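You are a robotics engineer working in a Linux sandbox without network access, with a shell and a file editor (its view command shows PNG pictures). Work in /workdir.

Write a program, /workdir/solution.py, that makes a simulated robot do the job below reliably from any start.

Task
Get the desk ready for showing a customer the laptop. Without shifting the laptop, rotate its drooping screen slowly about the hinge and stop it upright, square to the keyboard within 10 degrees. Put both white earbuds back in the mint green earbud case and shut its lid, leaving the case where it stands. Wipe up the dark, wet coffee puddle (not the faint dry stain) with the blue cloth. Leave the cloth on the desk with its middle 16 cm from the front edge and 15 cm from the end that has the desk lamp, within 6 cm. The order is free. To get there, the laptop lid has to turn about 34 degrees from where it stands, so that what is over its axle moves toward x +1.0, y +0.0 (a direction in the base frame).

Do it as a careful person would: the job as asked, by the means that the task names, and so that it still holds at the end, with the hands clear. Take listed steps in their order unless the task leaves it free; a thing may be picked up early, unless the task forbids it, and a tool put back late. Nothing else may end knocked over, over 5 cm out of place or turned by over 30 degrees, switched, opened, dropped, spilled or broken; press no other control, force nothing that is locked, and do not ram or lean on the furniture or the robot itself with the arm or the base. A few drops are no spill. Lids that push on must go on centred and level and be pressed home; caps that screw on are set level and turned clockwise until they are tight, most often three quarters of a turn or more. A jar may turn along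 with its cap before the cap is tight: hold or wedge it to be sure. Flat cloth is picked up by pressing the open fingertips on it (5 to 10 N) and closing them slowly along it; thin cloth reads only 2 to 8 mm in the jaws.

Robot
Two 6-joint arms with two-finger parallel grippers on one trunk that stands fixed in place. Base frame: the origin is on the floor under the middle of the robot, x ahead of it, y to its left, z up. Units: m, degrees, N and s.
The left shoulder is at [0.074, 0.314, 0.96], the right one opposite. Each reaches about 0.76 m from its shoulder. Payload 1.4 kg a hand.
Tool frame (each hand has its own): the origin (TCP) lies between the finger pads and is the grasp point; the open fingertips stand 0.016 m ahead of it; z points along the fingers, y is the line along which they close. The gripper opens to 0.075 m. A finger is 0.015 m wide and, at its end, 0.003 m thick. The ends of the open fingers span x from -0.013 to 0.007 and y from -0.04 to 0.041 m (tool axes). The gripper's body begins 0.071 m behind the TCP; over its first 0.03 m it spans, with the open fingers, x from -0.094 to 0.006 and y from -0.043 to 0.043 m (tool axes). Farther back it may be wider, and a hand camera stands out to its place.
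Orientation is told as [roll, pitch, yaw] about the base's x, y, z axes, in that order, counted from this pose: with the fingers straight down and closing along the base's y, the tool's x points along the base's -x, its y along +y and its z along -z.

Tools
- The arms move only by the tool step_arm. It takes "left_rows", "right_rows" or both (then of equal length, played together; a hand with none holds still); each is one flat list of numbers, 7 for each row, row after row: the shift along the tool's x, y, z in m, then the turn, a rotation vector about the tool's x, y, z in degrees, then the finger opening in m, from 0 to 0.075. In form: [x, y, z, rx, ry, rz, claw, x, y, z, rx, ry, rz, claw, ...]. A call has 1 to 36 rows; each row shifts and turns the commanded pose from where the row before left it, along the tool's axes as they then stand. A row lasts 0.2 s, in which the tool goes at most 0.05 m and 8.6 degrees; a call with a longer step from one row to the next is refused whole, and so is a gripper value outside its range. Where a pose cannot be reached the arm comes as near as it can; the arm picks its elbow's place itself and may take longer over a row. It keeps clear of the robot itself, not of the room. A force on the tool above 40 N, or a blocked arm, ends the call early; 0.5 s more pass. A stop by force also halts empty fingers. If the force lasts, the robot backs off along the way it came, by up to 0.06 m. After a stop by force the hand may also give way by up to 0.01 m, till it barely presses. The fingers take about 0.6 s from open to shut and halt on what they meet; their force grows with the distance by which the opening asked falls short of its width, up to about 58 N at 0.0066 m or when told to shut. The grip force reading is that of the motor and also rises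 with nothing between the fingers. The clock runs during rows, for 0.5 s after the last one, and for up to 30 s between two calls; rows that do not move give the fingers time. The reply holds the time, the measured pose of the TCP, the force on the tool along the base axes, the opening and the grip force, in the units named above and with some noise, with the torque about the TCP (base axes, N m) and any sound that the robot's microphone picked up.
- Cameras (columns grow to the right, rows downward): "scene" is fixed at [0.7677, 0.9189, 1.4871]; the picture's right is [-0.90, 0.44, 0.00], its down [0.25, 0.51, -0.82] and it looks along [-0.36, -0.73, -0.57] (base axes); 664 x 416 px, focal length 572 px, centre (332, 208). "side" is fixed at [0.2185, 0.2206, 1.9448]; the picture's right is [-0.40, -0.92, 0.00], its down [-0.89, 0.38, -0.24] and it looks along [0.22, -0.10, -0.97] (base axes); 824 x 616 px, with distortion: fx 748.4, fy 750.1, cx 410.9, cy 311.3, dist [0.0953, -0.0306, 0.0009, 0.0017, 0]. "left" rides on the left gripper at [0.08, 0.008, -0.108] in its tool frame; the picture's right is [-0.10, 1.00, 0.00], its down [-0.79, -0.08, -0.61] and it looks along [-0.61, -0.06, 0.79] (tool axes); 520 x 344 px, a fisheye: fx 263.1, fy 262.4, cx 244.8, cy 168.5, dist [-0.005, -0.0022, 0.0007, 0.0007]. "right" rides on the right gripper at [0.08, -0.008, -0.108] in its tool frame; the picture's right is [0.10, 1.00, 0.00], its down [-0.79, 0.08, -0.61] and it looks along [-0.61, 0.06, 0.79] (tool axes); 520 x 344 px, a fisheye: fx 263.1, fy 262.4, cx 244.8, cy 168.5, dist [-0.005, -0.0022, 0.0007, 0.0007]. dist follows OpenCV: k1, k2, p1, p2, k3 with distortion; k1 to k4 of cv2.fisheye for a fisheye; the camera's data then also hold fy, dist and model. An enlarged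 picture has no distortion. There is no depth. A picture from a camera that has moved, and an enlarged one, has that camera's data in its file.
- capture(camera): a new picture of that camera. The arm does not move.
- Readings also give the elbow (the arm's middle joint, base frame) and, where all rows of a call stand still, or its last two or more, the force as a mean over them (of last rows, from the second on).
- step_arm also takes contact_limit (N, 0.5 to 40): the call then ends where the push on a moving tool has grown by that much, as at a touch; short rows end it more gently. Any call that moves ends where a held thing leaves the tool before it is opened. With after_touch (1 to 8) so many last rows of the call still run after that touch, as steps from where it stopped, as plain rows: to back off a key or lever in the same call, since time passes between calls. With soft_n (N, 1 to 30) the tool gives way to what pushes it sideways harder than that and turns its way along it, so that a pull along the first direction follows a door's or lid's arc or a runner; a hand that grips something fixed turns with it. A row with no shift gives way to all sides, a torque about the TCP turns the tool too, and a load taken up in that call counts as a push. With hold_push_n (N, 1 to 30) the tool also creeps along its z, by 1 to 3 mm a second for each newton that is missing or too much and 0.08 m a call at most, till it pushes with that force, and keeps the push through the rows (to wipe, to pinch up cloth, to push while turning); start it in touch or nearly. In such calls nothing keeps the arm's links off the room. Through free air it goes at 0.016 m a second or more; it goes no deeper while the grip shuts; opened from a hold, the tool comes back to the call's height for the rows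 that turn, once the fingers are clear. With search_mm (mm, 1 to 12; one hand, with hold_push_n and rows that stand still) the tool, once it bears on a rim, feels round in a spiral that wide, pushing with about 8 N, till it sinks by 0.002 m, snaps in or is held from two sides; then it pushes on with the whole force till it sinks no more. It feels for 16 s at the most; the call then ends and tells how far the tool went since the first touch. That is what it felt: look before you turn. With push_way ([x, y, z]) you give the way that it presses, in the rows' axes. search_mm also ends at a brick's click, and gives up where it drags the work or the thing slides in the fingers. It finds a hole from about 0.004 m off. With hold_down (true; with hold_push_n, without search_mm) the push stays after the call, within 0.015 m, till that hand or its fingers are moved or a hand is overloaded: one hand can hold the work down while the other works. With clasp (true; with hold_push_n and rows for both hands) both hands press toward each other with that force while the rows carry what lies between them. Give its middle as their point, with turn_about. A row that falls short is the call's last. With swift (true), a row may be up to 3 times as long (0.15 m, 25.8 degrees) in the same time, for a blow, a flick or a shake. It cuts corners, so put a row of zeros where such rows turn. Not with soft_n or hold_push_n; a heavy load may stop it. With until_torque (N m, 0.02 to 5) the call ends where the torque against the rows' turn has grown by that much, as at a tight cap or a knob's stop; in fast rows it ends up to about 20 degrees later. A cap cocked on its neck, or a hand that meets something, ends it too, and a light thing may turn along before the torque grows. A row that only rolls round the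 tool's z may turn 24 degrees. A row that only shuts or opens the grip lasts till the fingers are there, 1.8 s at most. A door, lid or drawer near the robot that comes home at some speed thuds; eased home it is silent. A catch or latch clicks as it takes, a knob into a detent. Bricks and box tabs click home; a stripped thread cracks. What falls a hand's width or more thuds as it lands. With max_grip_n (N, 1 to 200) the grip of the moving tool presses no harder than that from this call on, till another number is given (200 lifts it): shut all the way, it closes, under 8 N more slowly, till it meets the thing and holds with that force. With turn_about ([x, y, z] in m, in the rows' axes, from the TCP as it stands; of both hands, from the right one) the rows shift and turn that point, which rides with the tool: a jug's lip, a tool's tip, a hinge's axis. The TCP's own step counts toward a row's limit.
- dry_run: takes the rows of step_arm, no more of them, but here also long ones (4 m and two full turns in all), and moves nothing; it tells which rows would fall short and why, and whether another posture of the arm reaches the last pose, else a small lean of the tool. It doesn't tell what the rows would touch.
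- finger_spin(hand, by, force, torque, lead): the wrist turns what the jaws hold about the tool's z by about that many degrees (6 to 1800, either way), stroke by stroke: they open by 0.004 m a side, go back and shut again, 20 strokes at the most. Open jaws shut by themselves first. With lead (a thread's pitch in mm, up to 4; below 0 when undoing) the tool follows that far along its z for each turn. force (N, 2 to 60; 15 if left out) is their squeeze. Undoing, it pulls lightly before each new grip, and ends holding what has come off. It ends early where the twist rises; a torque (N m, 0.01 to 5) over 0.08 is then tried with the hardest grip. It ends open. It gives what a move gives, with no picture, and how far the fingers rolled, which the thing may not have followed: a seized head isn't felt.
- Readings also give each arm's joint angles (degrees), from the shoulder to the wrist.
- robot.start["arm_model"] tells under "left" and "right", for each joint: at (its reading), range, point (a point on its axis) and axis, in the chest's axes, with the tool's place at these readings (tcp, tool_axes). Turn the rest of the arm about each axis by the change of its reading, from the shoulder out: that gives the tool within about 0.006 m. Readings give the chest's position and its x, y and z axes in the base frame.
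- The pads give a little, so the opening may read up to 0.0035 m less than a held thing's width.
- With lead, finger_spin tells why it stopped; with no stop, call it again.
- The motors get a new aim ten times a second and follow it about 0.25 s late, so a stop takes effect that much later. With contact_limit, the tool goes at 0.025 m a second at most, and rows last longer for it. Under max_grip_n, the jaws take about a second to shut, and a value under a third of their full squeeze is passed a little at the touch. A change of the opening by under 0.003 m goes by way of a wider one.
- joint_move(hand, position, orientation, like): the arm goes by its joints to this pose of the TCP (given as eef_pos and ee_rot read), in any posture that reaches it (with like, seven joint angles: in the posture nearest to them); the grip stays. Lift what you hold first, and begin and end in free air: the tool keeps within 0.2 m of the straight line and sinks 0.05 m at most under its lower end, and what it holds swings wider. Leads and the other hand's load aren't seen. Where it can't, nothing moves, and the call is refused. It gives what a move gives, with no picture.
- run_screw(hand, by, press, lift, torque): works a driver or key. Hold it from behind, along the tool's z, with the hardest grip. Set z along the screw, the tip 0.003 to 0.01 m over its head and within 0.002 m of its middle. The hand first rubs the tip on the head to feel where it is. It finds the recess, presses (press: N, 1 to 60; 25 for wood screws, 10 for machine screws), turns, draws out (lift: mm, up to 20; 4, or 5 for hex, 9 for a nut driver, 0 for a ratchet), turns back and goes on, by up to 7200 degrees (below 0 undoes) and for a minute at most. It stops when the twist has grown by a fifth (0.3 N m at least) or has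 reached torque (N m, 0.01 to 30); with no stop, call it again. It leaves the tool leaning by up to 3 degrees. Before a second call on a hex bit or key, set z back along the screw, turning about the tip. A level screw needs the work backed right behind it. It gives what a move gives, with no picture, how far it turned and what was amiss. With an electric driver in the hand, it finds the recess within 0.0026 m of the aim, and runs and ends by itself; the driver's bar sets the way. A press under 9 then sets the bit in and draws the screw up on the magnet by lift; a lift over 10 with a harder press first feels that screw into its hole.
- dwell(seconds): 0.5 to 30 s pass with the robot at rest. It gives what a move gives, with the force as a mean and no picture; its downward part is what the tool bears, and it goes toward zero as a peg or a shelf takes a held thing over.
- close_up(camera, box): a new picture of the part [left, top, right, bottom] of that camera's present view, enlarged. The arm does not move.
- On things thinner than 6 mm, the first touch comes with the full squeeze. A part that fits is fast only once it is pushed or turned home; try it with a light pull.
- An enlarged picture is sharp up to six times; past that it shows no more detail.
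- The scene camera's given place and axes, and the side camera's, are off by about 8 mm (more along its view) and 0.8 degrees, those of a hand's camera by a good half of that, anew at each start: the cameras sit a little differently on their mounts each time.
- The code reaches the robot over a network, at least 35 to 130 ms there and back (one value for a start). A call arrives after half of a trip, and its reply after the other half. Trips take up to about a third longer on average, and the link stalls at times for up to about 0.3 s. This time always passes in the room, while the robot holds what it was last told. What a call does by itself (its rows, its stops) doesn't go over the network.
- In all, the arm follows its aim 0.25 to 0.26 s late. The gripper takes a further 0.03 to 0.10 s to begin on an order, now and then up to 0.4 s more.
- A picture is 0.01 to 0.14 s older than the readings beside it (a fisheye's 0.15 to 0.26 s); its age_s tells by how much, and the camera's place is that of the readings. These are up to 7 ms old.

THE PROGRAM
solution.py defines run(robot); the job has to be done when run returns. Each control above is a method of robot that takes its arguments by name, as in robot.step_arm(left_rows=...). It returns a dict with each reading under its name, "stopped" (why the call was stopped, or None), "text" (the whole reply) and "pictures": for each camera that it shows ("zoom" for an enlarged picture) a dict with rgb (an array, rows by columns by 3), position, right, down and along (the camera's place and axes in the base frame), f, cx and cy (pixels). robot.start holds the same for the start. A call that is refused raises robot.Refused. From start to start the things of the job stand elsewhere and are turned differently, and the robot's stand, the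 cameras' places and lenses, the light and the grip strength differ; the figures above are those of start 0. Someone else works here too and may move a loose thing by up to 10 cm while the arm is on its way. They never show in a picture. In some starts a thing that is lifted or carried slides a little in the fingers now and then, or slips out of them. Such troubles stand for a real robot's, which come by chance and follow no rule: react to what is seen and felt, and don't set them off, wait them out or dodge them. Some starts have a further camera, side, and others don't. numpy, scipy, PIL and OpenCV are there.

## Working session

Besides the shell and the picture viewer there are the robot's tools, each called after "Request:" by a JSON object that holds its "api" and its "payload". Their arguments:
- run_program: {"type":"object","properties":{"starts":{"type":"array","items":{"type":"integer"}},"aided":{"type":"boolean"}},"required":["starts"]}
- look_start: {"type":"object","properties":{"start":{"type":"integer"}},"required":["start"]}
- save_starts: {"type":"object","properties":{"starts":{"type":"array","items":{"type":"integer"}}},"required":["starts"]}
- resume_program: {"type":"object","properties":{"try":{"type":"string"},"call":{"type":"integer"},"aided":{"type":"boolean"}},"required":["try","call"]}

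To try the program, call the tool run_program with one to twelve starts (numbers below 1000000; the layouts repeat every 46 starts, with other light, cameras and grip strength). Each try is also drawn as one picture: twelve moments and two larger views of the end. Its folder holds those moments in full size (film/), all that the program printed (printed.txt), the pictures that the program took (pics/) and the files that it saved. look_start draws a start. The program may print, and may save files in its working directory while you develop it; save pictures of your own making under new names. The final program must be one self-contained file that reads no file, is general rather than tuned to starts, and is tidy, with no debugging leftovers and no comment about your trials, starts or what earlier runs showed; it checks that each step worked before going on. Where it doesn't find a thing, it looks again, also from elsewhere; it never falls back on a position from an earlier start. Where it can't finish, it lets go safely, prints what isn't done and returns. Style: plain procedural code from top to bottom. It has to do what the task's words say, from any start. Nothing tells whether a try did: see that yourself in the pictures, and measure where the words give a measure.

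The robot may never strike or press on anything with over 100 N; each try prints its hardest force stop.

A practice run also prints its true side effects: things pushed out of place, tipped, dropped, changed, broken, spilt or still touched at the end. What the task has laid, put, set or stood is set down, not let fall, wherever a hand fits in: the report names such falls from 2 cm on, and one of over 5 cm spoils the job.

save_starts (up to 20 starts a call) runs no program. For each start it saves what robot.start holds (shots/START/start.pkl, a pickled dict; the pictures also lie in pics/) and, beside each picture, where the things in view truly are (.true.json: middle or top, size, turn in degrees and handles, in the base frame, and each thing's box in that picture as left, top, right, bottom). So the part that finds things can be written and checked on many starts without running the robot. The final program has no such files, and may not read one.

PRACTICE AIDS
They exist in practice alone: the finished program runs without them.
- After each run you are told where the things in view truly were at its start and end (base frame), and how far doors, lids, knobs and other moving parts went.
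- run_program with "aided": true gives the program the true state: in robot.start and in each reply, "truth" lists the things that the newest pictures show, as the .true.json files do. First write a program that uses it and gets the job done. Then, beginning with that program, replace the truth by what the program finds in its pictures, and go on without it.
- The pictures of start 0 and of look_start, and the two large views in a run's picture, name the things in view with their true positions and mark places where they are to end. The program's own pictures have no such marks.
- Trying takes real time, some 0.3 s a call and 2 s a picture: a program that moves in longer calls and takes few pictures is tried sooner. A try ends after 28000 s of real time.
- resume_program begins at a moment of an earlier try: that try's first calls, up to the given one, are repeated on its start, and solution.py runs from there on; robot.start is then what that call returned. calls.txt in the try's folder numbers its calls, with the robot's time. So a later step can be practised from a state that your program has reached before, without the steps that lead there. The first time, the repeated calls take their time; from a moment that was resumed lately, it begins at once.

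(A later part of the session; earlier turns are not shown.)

```bash
cd /workdir && wc -l src/*.py && ls dev && ls runs | tail -5
```

```text
   78 src/10_head.py
  148 src/20_arm.py
  195 src/30_move.py
  137 src/40_sight.py
  401 src/50_find.py
  125 src/60_laptop.py
  283 src/70_buds.py
  190 src/80_cloth.py
   37 src/90_run.py
 1594 total
base0.py
build.sh
cam.py
col1.py
devlib.py
e_b.py
e_c.py
e_cloth.py
e_fric.py
e_hard.py
e_lid.py
e_look.py
e_tmp.py
ed.py
fake.py
feas.py
fr1.py
kin0.py
last.sh
lay.py
names.py
o1.py
o2.py
off.py
reg1.py
sheet.py
show.py
summ.py
t1.py
t10.py
t11.py
t12.py
t13.py
t14.py
t15.py
t16.py
t2.py
t3.py
t4.py
t5.py
t6.py
t7.py
t8.py
t9.py
tile.py
tr.py
019_start9
020_start0
020_start9
021_start3
021_start8
```

```bash
cd /workdir && cat src/10_head.py src/20_arm.py
```

```text
"""Get the desk ready: laptop screen upright, earbuds in their shut case, puddle wiped, cloth put by."""
import itertools

import cv2
import numpy as np
from scipy import ndimage
from scipy.optimize import least_squares
from scipy.spatial import cKDTree
from scipy.spatial.transform import Rotation

HANDS = ("left", "right")
UP = np.array([0.0, 0.0, 1.0])
DESK_Z = 0.75
OPEN = 0.075

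now = {}             # the newest readings
aim = {}             # each hand's wanted pose
sent = {}            # the pose last sent to each hand's motors
pressing = {}        # the force that each hand was last told to exert
jaws = {}            # the opening asked of each gripper
holding = {}         # for a hand that holds something: the pose in which it took it
lenses = {}          # each camera's data
camera_in_hand = {}  # the given place and axes of each hand's camera, in tool axes
mount = {}           # how far each hand's camera truly sits from that place
world = {}           # the things found so far


class Trouble(Exception):
    """A step could not be finished."""


# ---------------------------------------------------------------- geometry

def turn(axis, degrees):
    """Rotation matrices about one axis (0, 1, 2 for x, y, z) for any array of angles."""
    a = np.radians(np.asarray(degrees, float))
    i, j = (axis + 1) % 3, (axis + 2) % 3
    R = np.zeros(a.shape + (3, 3))
    R[..., axis, axis] = 1
    R[..., i, i] = R[..., j, j] = np.cos(a)
    R[..., j, i] = np.sin(a)
    R[..., i, j] = -np.sin(a)
    return R


def heading(degrees):
    return turn(2, degrees)[..., 0]


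def bearing(v):
    return np.degrees(np.arctan2(v[..., 1], v[..., 0]))


def wrap(degrees, period=360):
    return (degrees + period / 2) % period - period / 2


def apply(R, v):
    return np.einsum("...ij,...j->...i", R, v)


def at_height(p, z):
    return np.array([p[0], p[1], z])


def apart(a, b):
    return float(np.hypot(a[0] - b[0], a[1] - b[1]))


def grid(*ranges):
    """Every combination of the given values, as one flat array for each range."""
    return [g.ravel().astype(float) for g in np.meshgrid(*ranges, indexing="ij")]


def attitude(azimuth, tilt, lean=0.0):
    """Tool axes: fingers down, tilted toward the azimuth (the camera stays behind), leant to its left."""
    return turn(2, azimuth) @ turn(1, -np.asarray(tilt)) @ turn(0, lean) @ np.diag([-1.0, 1.0, -1.0])


# ---------------------------------------------------------------- the arms' kinematics and room to move

SHOULDER = {"left": np.array([0.06, 0.3, 0.96]), "right": np.array([0.06, -0.3, 0.96])}
SHOULDER_OUT, UPPER_ARM, FOREARM, FOREARM_KINK, WRIST = 0.02, 0.264, 0.2522, 13.76, 0.074
WRIST_TO_TCP = np.array([0.044, 0.0, 0.1663])
JOINT_LOW = np.array([-140, -80, 0, -86, -72, -115])
JOINT_HIGH = np.array([140, 112, 158, 86, 72, 115])
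JOINT_STIFFNESS = np.array([80, 80, 80, 10, 10, 10])
JOINT_FRICTION = np.array([0.25, 0.95, 0.55, 0.43, 0.31, 0.3])
BASE_PLATE = (np.array([0.05, 0.0, 0.84]), np.eye(3), np.array([0.12, 0.42, 0.03]))
TIP = np.array([0.0005, 0.0, 0.016])
FINGER_OUTLINE = np.array([(x, y, z) for z, xs, ys in ((0.017, (-0.006, 0.007), (-0.001, 0.004)),
                                                       (-0.008, (-0.035, 0.008), (-0.001, 0.009)),
                                                       (-0.05, (-0.08, 0.009), (-0.001, 0.03))) for x in xs for y in ys])


def solve_joints(hand, p, R, straightest=1.0):
    """Joint angles for poses, and the degrees left to the nearest limit (below 0: out of reach)."""
    w = p - apply(R, WRIST_TO_TCP) - SHOULDER[hand]
    swing = bearing(w)
    x, z = (apply(turn(2, -swing), np.broadcast_to(R[..., i], w.shape)) for i in (0, 2))
    pitch = np.arctan2(-z[..., 2], z[..., 0])
    level = -turn(1, np.degrees(pitch))[..., 2]
    roll = np.arctan2((x * np.cross(z, level)).sum(-1), (x * level).sum(-1))
    out = np.hypot(w[..., 0], w[..., 1]) - SHOULDER_OUT - WRIST * np.cos(pitch)
    rise = w[..., 2] + WRIST * np.sin(pitch)
    cosine = (out ** 2 + rise ** 2 - UPPER_ARM ** 2 - FOREARM ** 2) / (2 * UPPER_ARM * FOREARM)
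    bend = np.arccos(np.clip(cosine, -1, straightest))
    lift = np.arctan2(out, rise) - np.arctan2(FOREARM * np.sin(bend), UPPER_ARM + FOREARM * np.cos(bend))
    nod = pitch - lift - bend + np.radians(90 - FOREARM_KINK)
    q = np.stack([np.radians(swing), lift, bend, nod, np.arcsin(np.clip(z[..., 1], -1, 1)), roll], -1)
    q = np.degrees(q)
    slack = np.minimum(q - JOINT_LOW, JOINT_HIGH - q).min(-1)
    return q, np.minimum(slack, (0.95 - cosine) * 100)


def arm_shape(hand, q):
    """The TCP, the tool's axes and points along the forearm and wrist for joint angles."""
    plane = turn(2, q[..., 0])
    upper = plane @ turn(1, q[..., 1])
    fore = upper @ turn(1, q[..., 2])
    link = fore @ turn(1, q[..., 3] + FOREARM_KINK - 90)
    elbow = SHOULDER[hand] + SHOULDER_OUT * plane[..., 0] + UPPER_ARM * upper[..., 2]
    wrist = elbow + FOREARM * fore[..., 2]
    centre = wrist + WRIST * link[..., 0]
    R = link @ turn(2, q[..., 4]) @ turn(0, q[..., 5]) @ turn(1, 90)
    links = [elbow + (wrist - elbow) * s for s in (0, 0.33, 0.67, 1)] + [centre, centre + 0.045 * link[..., 2]]
    return centre + apply(R, WRIST_TO_TCP), R, np.stack(links, -2)


def hand_balls(opening):
    """Balls (x, y, z, radius in tool axes) that fill the fingers, and those of the body and camera."""
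    blade = [(0.003, 0.013), (-0.004, 0.012), (0.002, 0.001), (-0.013, 0.002), (0.001, -0.012), (-0.023, -0.009),
             (0.0, -0.027), (-0.02, -0.027), (-0.037, -0.023), (-0.058, -0.038)]
    fingers = [(x, side * (opening / 2 + r), z, r) for x, z in blade for side in (-1, 1)
               for r in [0.002 + 0.12 * (0.013 - z)]]
    body = [(x, side * y, z, r) for x in (-0.008, -0.032, -0.056, -0.081) for side in (-1, 1)
            for y, z, r in ((opening / 2 + 0.014, -0.056, 0.016), (0.028, -0.074, 0.017))]
    body += [(-0.044, 0, -0.105, 0.034), (-0.044, 0, -0.14, 0.034), (-0.085, 0, -0.1, 0.018),
             (0.092, 0, -0.118, 0.021)] + [(x, 0, -0.12, 0.012) for x in (0.005, 0.025, 0.045, 0.065)]
    return np.array(fingers), np.array(body)


def tip_depth(R, opening):
    """How far the lowest corner of the fingertips lies under the TCP."""
    corners = np.array([TIP + [x, y * (opening / 2 + 0.002), 0] for x in (-0.005, 0.005) for y in (-1, 1)])
    return -(R[..., 2, :] @ corners.T).min(-1)


def gap_to_boxes(points, radii, boxes):
    """The smallest gap between balls (second last axis) and boxes given as (middle, axes, half sizes)."""
    gap = np.full(points.shape[:-2], 1.0)
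    for middle, axes, half in boxes:
        d = np.abs((points - middle) @ axes) - half
        outside = np.linalg.norm(np.maximum(d, 0), axis=-1) + np.minimum(d.max(-1), 0)
        gap = np.minimum(gap, (outside - radii).min(-1))
    return gap


def placed(balls, p, R):
    return p[..., None, :] + balls[:, :3] @ np.swapaxes(R, -1, -2)


def other_arm(hand):
    """Boxes round the other arm, as it stands."""
    other = HANDS[hand == "left"]
    (p, R), links = aim[other], arm_shape(other, solve_joints(other, *aim[other])[0])[2]
    return [(c, np.eye(3), np.full(3, 0.05)) for c in links[1:5]] + [(p - 0.06 * R[:, 2], R, np.array([0.11, 0.07, 0.08]))]


def clearance(hand, p, R, opening, touch=(), further=()):
    """The gap between the arm and everything known; the fingers alone may meet the things named in touch."""
    things = obstacles()
    links = arm_shape(hand, solve_joints(hand, p, R)[0])[2]
    p = np.broadcast_to(p, links.shape[:-2] + (3,))
    fingers, body = hand_balls(opening)
    robot_parts = [BASE_PLATE, (SHOULDER[hand] - 0.01 * UP, np.eye(3), np.full(3, 0.045)), *further]
    everything = robot_parts + [box for boxes in things.values() for box in boxes]
    untouchable = robot_parts + [box for name, boxes in things.items() if name not in touch for box in boxes]
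    return np.minimum.reduce([gap_to_boxes(placed(fingers, p, R), fingers[:, 3], untouchable),
                              gap_to_boxes(placed(body, p, R), body[:, 3] + 0.004, everything),
                              gap_to_boxes(links, 0.045, everything)])


def best_pose(hand, points, axes, cost, opening, touch=(), room=0.015):
    """The cost and index of the best candidate. Each has its axes and, down the first axis, the points to pass."""
    slack = solve_joints(hand, points, axes)[1].min(0)
    fit = np.flatnonzero((slack > 0.5) & np.isfinite(cost))
    if not len(fit):
        return np.inf, 0
    gap = np.minimum(*(clearance(hand, p[fit], axes[fit], opening, touch) for p in (points[0], points[-1])))
    cost = cost[fit] + (np.maximum(6 - slack[fit], 0) / 3) ** 2 + (4 * np.maximum(1 - gap / room, 0)) ** 2
    cost[gap < 0.2 * room] = np.inf
    return cost.min(), fit[cost.argmin()]


# ---------------------------------------------------------------- the shapes of the things

LAPTOP_WIDTH, HINGE_Z = 0.275, 0.767
DISPLAY = np.array([(-0.003, -0.133, 0.0), (-0.003, 0.133, 0.0), (-0.179, 0.133, 0.0), (-0.179, -0.133, 0.0)])
TUB_HALF, TUB_RIM_Z, TUB_TO_HINGE, LID_OPEN = 0.025, 0.763, 0.026, 110.0
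BUD_Z, BUD_STEM, BUD_OPENING = DESK_Z + 0.0056, 0.022, 0.034


def lid_axes(yaw, angle):
    """A lid's axes: x from its free edge to the hinge, y along the hinge, z out of its back."""
    return turn(2, yaw) @ turn(1, angle)


def obstacles():
    """Boxes round the things found so far, by name."""
    things = {"desk": [(np.array([0.0, 0.0, DESK_Z - 0.5]), np.eye(3), np.array([3, 3, 0.5]))]}
    if "laptop" in world:
        hinge, yaw, angle = (world["laptop"][k] for k in ("at", "yaw", "angle"))
        axes, half = lid_axes(yaw, angle), LAPTOP_WIDTH / 2 + 0.008
        things["laptop"] = [(hinge - heading(yaw) * 0.09 - 0.008 * UP, turn(2, yaw), np.array([0.105, half, 0.009]))]
        things["screen"] = [(hinge - axes[:, 0] * 0.095, axes, np.array([0.1, half, 0.012]))]
    if "case" in world:
        middle, yaw, angle = (world["case"][k] for k in ("at", "yaw", "angle"))
        axes, hinge = lid_axes(yaw, angle), middle + heading(yaw) * TUB_TO_HINGE
        things["tub"] = [(middle - 0.007 * UP, turn(2, yaw), np.array([TUB_HALF, TUB_HALF, 0.007]))]
        things["ring"] = [(middle - heading(yaw) * 0.04 - 0.009 * UP, turn(2, yaw), np.array([0.016, 0.012, 0.004]))]
        things["lid"] = [(hinge + axes @ [-0.026, 0, 0.006], axes, np.array([0.026, TUB_HALF, 0.006]))]
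    for i, bud in enumerate(world.get("buds", [])):
        things[i] = [(bud["at"] + heading(bud["yaw"]) * 0.008, turn(2, bud["yaw"]), np.array([0.014, 0.006, 0.006]))]
    return things
```

```bash
cd /workdir && cat src/30_move.py src/40_sight.py
```

```text
# ---------------------------------------------------------------- moving

def measured(hand):
    R = Rotation.from_euler("xyz", now[hand + "_ee_rot"], degrees=True).as_matrix()
    return np.array(now[hand + "_eef_pos"]), R @ attitude(0, 0)


def send(robot, hand, joints, opening=None, **options):
    """Play a row for each set of joint angles, or several where one would be too long."""
    if opening is not None:
        jaws[hand] = opening
    before, steps = solve_joints(hand, *sent[hand])[0], []
    for q in joints:
        p, R, _ = arm_shape(hand, np.array([before, q]))
        size = max(np.linalg.norm(p[1] - p[0]) / 0.044, Rotation.from_matrix(R[0].T @ R[1]).magnitude() / np.radians(7.8))
        steps += list(np.linspace(before, q, int(size) + 2)[1:])
        before = q
    points, axes, _ = arm_shape(hand, np.array(steps))
    for first in range(0, len(points), 36):
        rows = []
        for p, R in zip(points[first:first + 36], axes[first:first + 36]):
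            p0, R0 = sent[hand]
            rows += [*(R0.T @ (p - p0)), *Rotation.from_matrix(R0.T @ R).as_rotvec(degrees=True), jaws[hand]]
            sent[hand] = (p, R)
        now.update(robot.step_arm(**{hand + "_rows": [float(v) for v in rows]}, **options))
        if now["stopped"]:
            aim[hand] = sent[hand] = measured(hand)
            pressing[hand] = np.zeros(3)
            raise Trouble("the %s arm stopped early (%s)" % (hand, now["stopped"]))


def give_under(hand, q, force):
    """The degrees by which the soft joints give while the tool pushes with a force."""
    moved = arm_shape(hand, q + 0.01 * np.eye(6))[0] - arm_shape(hand, q)[0]
    return np.degrees(moved / np.radians(0.01) @ force / JOINT_STIFFNESS)


def follow(robot, hand, points, axes, force=np.zeros(3), **options):
    """Lead the tool through poses, with the command ahead by the joints' friction and by the force to exert."""
    before = solve_joints(hand, *measured(hand))[0]
    lead = solve_joints(hand, *sent[hand])[0] - before
    joints = []
    for p, R, push in zip(points, axes, np.broadcast_to(force, np.shape(points))):
        q = solve_joints(hand, p, R)[0]
        lead = np.clip(lead + 3 * (q - before), -JOINT_FRICTION, JOINT_FRICTION)
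        joints.append(q + lead + give_under(hand, q, push))
        before = q
    aim[hand], pressing[hand] = (points[-1], axes[-1]), push
    send(robot, hand, joints, **options)


def slide(robot, hand, p, R=None, step=0.012, rest=0, force=np.zeros(3), **options):
    """Move along a straight line while the force changes gradually, then stand still for some rows."""
    (p0, R0), force0 = aim[hand], pressing.get(hand, np.zeros(3))
    twist = np.zeros(3) if R is None else Rotation.from_matrix(R @ R0.T).as_rotvec()
    way = np.linalg.norm(p - p0) + 0.002 * np.linalg.norm(force - force0)
    count = int(np.ceil(max(way / step, np.degrees(np.linalg.norm(twist)) / 5, 1)))
    share = np.minimum(np.arange(1, count + rest + 1) / count, 1)[:, None]
    follow(robot, hand, p0 + share * (p - p0), Rotation.from_rotvec(share * twist).as_matrix() @ R0,
           force0 + share * (force - force0), **options)


def shift(robot, hand, by, **options):
    slide(robot, hand, aim[hand][0] + by, **options)


def touch_down(robot, hand, p, R, newtons):
    """Land gently, going deeper till something bears the push. Returns p at the height of that touch."""
    for _ in range(4):
        slide(robot, hand, p, R, step=0.003, rest=1, force=-newtons * UP)
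        sunk, p = p[2] - measured(hand)[0][2], at_height(p, measured(hand)[0][2])
        if sunk < 0.0005 * newtons:
            break
    return p


def set_jaws(robot, hand, opening, rows=3, **options):
    """Open or shut the fingers with the arm at rest, and return the opening that they reach."""
    send(robot, hand, [solve_joints(hand, *sent[hand])[0]] * rows, opening, **options)
    return now[hand + "_gripper_width"]


def settle(robot, hand, within=0.0012):
    """Work against friction until the reading shows the TCP at its aim."""
    p, R = aim[hand]
    wanted = solve_joints(hand, p, R)[0]
    for _ in range(5):
        if np.linalg.norm(measured(hand)[0] - p) < within:
            return
        q = solve_joints(hand, *measured(hand))[0]
        miss, lead = wanted - q, solve_joints(hand, *sent[hand])[0] - q
        lead = np.where(lead * np.sign(miss) > 0.7 * JOINT_FRICTION, lead,
                        np.clip(lead + 6 * miss, -0.7 * JOINT_FRICTION, 0.7 * JOINT_FRICTION))
        send(robot, hand, [wanted + np.clip(lead, -2 * JOINT_FRICTION, 2 * JOINT_FRICTION)] * 2)


def nearest_joints(hand, p, R):
    return np.clip(solve_joints(hand, p, R, 0.96)[0], JOINT_LOW, JOINT_HIGH)


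def trace(hand, waypoints, count=30):
    """Poses along straight lines in joint space."""
    q = np.vstack([np.linspace(a, b, count) for a, b in zip(waypoints, waypoints[1:])])
    p, R, _ = arm_shape(hand, q)
    twist = np.linalg.norm(Rotation.from_matrix(R[1:] @ R[:-1].transpose(0, 2, 1)).as_rotvec(), axis=1)
    way = np.maximum(np.linalg.norm(np.diff(p, axis=0), axis=1), 0.25 * twist)
    return q, p, R, np.concatenate([[0], np.cumsum(way + 1e-9)])


def plan_way(hand, p, R, opening, room, rise):
    """The lowest, most direct joint path to a pose that keeps clear of everything known."""
    p0, R0 = aim[hand]
    q0, q1 = solve_joints(hand, p0, R0)[0], nearest_joints(hand, p, R)
    if np.linalg.norm(arm_shape(hand, q1)[0] - p) > 0.005:
        raise Trouble("the %s arm does not reach far enough" % hand)
    heights = [h for h in (0, 0.02, 0.045, 0.08, 0.13, 0.2) if h >= rise]
    detours = [np.zeros(3)] + [r * heading(a) for r in (0.06, 0.12, 0.2) for a in range(0, 360, 60)]
    options = sorted(itertools.product(heights, heights, detours),
                     key=lambda o: o[0] + o[1] + 0.5 * max(o[0], o[1]) + 0.6 * np.linalg.norm(o[2]))
    best, best_lack = None, np.inf
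    for up0, up1, detour in options:
        a, b = nearest_joints(hand, p0 + up0 * UP, R0), nearest_joints(hand, p + up1 * UP, R)
        middle, middle_axes, _ = arm_shape(hand, (a + b) / 2)
        waypoints = [q0, a, nearest_joints(hand, middle + detour, middle_axes), b, q1]
        _, points, axes, way = trace(hand, waypoints, 14)
        gap = clearance(hand, points, axes, opening, further=other_arm(hand))
        needed = np.minimum(room, np.minimum(gap[0] + 0.15 * way, gap[-1] + 0.15 * (way[-1] - way)) - 0.002)
        lack = (needed - gap).max()
        if lack < best_lack:
            best, best_lack = waypoints, lack
        if lack <= 0:
            break
    if best_lack > 0.6 * room:
        raise Trouble("no clear way for the %s arm" % hand)
    return best


def travel(robot, hand, p, R, opening=None, step=0.032, room=0.03, rise=0.0):
    """Go to a pose through free air, easing in and out."""
    widest = max(jaws[hand], opening or 0, now[hand + "_gripper_width"])
    q, _, _, way = trace(hand, plan_way(hand, p, R, widest, room, rise))
    count = int(np.ceil(way[-1] / step * 1.25)) + 1
    pace = np.minimum(np.minimum(np.arange(1, count + 1), np.arange(count, 0, -1)), 1 + count / 8)
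    marks = np.cumsum(pace) / pace.sum() * way[-1]
    points, axes, _ = arm_shape(hand, np.stack([np.interp(marks, way, joint) for joint in q.T], -1))
    follow(robot, hand, points, axes, opening=opening)


def posture(hand, swing, reach, z, tilt):
    """A pose in the arm's own upright plane."""
    return at_height(SHOULDER[hand] + reach * heading(swing), z), attitude(swing, tilt)


def park(robot, hand):
    """Put an arm aside, where it neither hides the work nor is in the other's way."""
    p, R = posture(hand, world["desk"]["yaw"] + (80 if hand == "left" else -80), 0.28, 0.96, 10)
    if hand not in holding and np.linalg.norm(aim[hand][0] - p) > 0.01:
        travel(robot, hand, p, R, OPEN, room=0.05)


def make_room(robot, hand):
    park(robot, HANDS[hand == "left"])


def overlook(robot, hand, point, height):
    """Hold a hand at some height, with its fingers pointing at a place. Returns whether it could."""
    make_room(robot, hand)
    swing, tilt = grid(np.arange(-90, 91, 15), np.arange(-20, 51, 5))
    R = attitude(bearing(point - SHOULDER[hand]) + swing, tilt)
    p = point + R[:, :, 2] * height / R[:, 2:, 2]
    cost, k = best_pose(hand, p[None], R, (swing / 60) ** 2 + (tilt / 20) ** 2, OPEN, room=0.04)
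    if np.isfinite(cost):
        travel(robot, hand, p[k], R[k], OPEN, room=0.045)
    return np.isfinite(cost)


def set_down(robot, hand, p, R):
    """Lower what a hand holds to a pose at the desk, and let it go."""
    travel(robot, hand, p + max(aim[hand][0][2] - p[2], 0.03) * UP, R, room=0.02)
    slide(robot, hand, p + 0.003 * UP, R, step=0.008)
    set_jaws(robot, hand, now[hand + "_gripper_width"] + 0.02)
    del holding[hand]
    shift(robot, hand, 0.06 * UP)


def let_go(robot):
    """Put back whatever the hands still hold, and lift them clear of the desk."""
    for hand in HANDS:
        if hand in holding and now[hand + "_gripper_width"] > 0.0015:
            set_down(robot, hand, *holding[hand])
        holding.pop(hand, None)
        p, R = aim[hand]
        if p[2] < DESK_Z + 0.09:
            slide(robot, hand, at_height(p, DESK_Z + 0.09), R, step=0.008)


# ---------------------------------------------------------------- pictures

def project(view, points):
    """Pixel positions of points; far outside the picture for those that the camera cannot see."""
    x, y, z = np.moveaxis((points - view["position"]) @ view["axes"], -1, 0)
    k = view.get("dist", np.zeros(5))
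    if view.get("model") == "fisheye":
        r = np.hypot(x, y) + 1e-9
        angle = np.arctan2(r, z)
        scale = angle * np.polyval([k[3], k[2], k[1], k[0], 1], angle ** 2) / r
        a, b, visible = x * scale, y * scale, angle < 1.0
    else:
        a, b = x / np.maximum(z, 1e-3), y / np.maximum(z, 1e-3)
        r2 = a * a + b * b
        scale, visible = np.polyval([k[4], k[1], k[0], 1], r2), (z > 1e-3) & (r2 < 1.2)
        a, b = (a * scale + 2 * k[2] * a * b + k[3] * (r2 + 2 * a * a),
                b * scale + 2 * k[3] * a * b + k[2] * (r2 + 2 * b * b))
    pixels = np.stack([view["f"] * a + view["cx"], view.get("fy", view["f"]) * b + view["cy"]], -1)
    return np.where(visible[..., None], pixels, -9999.0)


def rays(view, pixels):
    """Unit directions in which pixels look."""
    K = np.array([[view["f"], 0, view["cx"]], [0, view.get("fy", view["f"]), view["cy"]], [0, 0, 1.0]])
    undistort = cv2.fisheye.undistortPoints if view.get("model") == "fisheye" else cv2.undistortPoints
    flat = undistort(np.array(pixels, float).reshape(-1, 1, 2), K, np.array(view.get("dist", np.zeros(5)), float))
    d = np.column_stack([flat[:, 0], np.ones(len(flat))]) @ view["axes"].T
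    return d / np.linalg.norm(d, axis=1, keepdims=True)


def on_level(eye, point, z):
    """Where the line of sight from the eye through a point meets a height."""
    return eye + (point - eye) * (z - eye[2]) / (point[..., 2:] - eye[2])


def box_corners(middle, axes, half):
    return middle + (np.array(list(itertools.product((-1, 1), repeat=3))) * half) @ axes.T


def cover(mask, view, points):
    """Mark the outline of a convex body in a mask."""
    pixels = project(view, points)
    pixels = pixels[pixels[:, 0] > -9999]
    if len(pixels) > 2:
        cv2.fillConvexPoly(mask, cv2.convexHull(np.round(pixels).astype(np.int32)), 1)


def own_parts(view):
    """The pixels in which the robot sees itself."""
    mask = np.zeros(view["rgb"].shape[:2], np.uint8)
    ring = heading(np.arange(0, 360, 30)) @ view["axes"].T
    for y in np.linspace(-0.35, 0.35, 6):
        cover(mask, view, box_corners(BASE_PLATE[0] + [0, y, 0], np.eye(3), np.array([0.13, 0.08, 0.04])))
    for hand in HANDS:
        p, R = measured(hand)
        fingers, body = hand_balls(now[hand + "_gripper_width"])
        if hand == view["camera"]:
            for side in (-1, 1):
                shape = FINGER_OUTLINE + [0, now[hand + "_gripper_width"] / 2, 0]
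                for part in (shape[:8], shape[4:]):
                    cover(mask, view, p + (part * [1, side, 1]) @ R.T)
            if hand in holding:
                cover(mask, view, box_corners(p + R @ [0, 0, 0.011], R, np.array([0.024, 0.008, 0.008])))
            mask[max(int(project(view, p + R @ [0.007, 0, -0.05])[1]), 0):] = 1
            continue
        links = np.vstack([SHOULDER[hand] - 0.05 * UP, arm_shape(hand, solve_joints(hand, p, R)[0])[2]])
        for a, b in zip(links, links[1:]):
            cover(mask, view, np.vstack([a + 0.06 * ring, b + 0.06 * ring]))
        for ball in np.vstack([fingers, body]):
            cover(mask, view, p + R @ ball[:3] + (ball[3] + 0.015) * ring)
    return mask


def lens_axes(picture):
    return np.column_stack([picture[k] for k in ("right", "down", "along")])


def read_picture(camera, picture):
    """A view: the camera's data, and for each pixel its brightness and colour against the grey desk."""
    view = dict(picture, camera=camera, axes=lens_axes(picture))
    view["position"] = np.array(picture["position"], float)
    if camera in HANDS:
        view["hand"] = (*measured(camera), now[camera + "_gripper_width"])
        view["position"] += view["hand"][1] @ mount.get(camera, np.zeros(3))
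    view["clear"] = 1 - own_parts(view)
    rgb = picture["rgb"].astype(np.float32) + 3
    level = rgb.mean(-1)
    grey = (np.ptp(rgb, axis=-1) < 0.16 * level) & (level > 45) & (level < 190) & (view["clear"] > 0)
    rgb /= np.median(rgb[grey], 0) if grey.any() else 100
    level = rgb.mean(-1)
    red, blue = ((rgb[..., i] - rgb[..., 1]) / (level + 0.04) for i in (0, 2))
    view["layers"] = np.dstack([level, red, blue, view["clear"]]).astype(np.float32)
    return view


def capture(robot, camera):
    lenses[camera] = robot.capture(camera=camera)["pictures"][camera]
    return read_picture(camera, lenses[camera])


def close_up(robot, camera, at, half):
    """An enlarged view of the surroundings of a point, or None where the camera does not look that way."""
    lens = dict(lenses[camera], axes=lens_axes(lenses[camera]))
    if camera in HANDS:
        p, R = measured(camera)
        lens.update(position=p + R @ camera_in_hand[camera][0], axes=R @ camera_in_hand[camera][1])
    size = np.array(lens["rgb"].shape[1::-1])
    middle = project(lens, at)
    if not np.all((middle > 0) & (middle < size)):
        return None
    shape = np.ones(2) if camera in HANDS else size / size[1]
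    reach = shape * min(half * lens["f"] / np.linalg.norm(at - lens["position"]), size[1] / 2 - 1)
    middle = np.clip(middle, reach, size - reach)
    reply = robot.close_up(camera=camera, box=[int(v) for v in (*(middle - reach), *(middle + reach))])
    return read_picture(camera, reply["pictures"]["zoom"])


def sample(view, points):
    """Brightness, redness, blueness and whether the sight is clear, at points in space."""
    pixels = project(view, points).astype(np.float32)
    flat = pixels.reshape(-1, pixels.shape[-2], 2)
    values = cv2.remap(view["layers"], flat[..., 0], flat[..., 1], cv2.INTER_LINEAR).reshape(pixels.shape[:-1] + (4,))
    return values[..., 0], values[..., 1], values[..., 2], values[..., 3] > 0.99


def level_points(origin, yaw, xs, ys, z=DESK_Z):
    """A level grid of points, with rows along the yaw and columns to its left."""
    return at_height(origin, z) + xs[:, None, None] * heading(yaw) + ys[None, :, None] * heading(yaw + 90)


def blobs(mask, least):
    """The connected parts of a mask that have some least number of pixels, largest first."""
    count, labels, stats, _ = cv2.connectedComponentsWithStats(mask.astype(np.uint8))
    areas = stats[:, cv2.CC_STAT_AREA]
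    return [labels == i for i in sorted(range(1, count), key=lambda i: -areas[i]) if areas[i] >= least]
```

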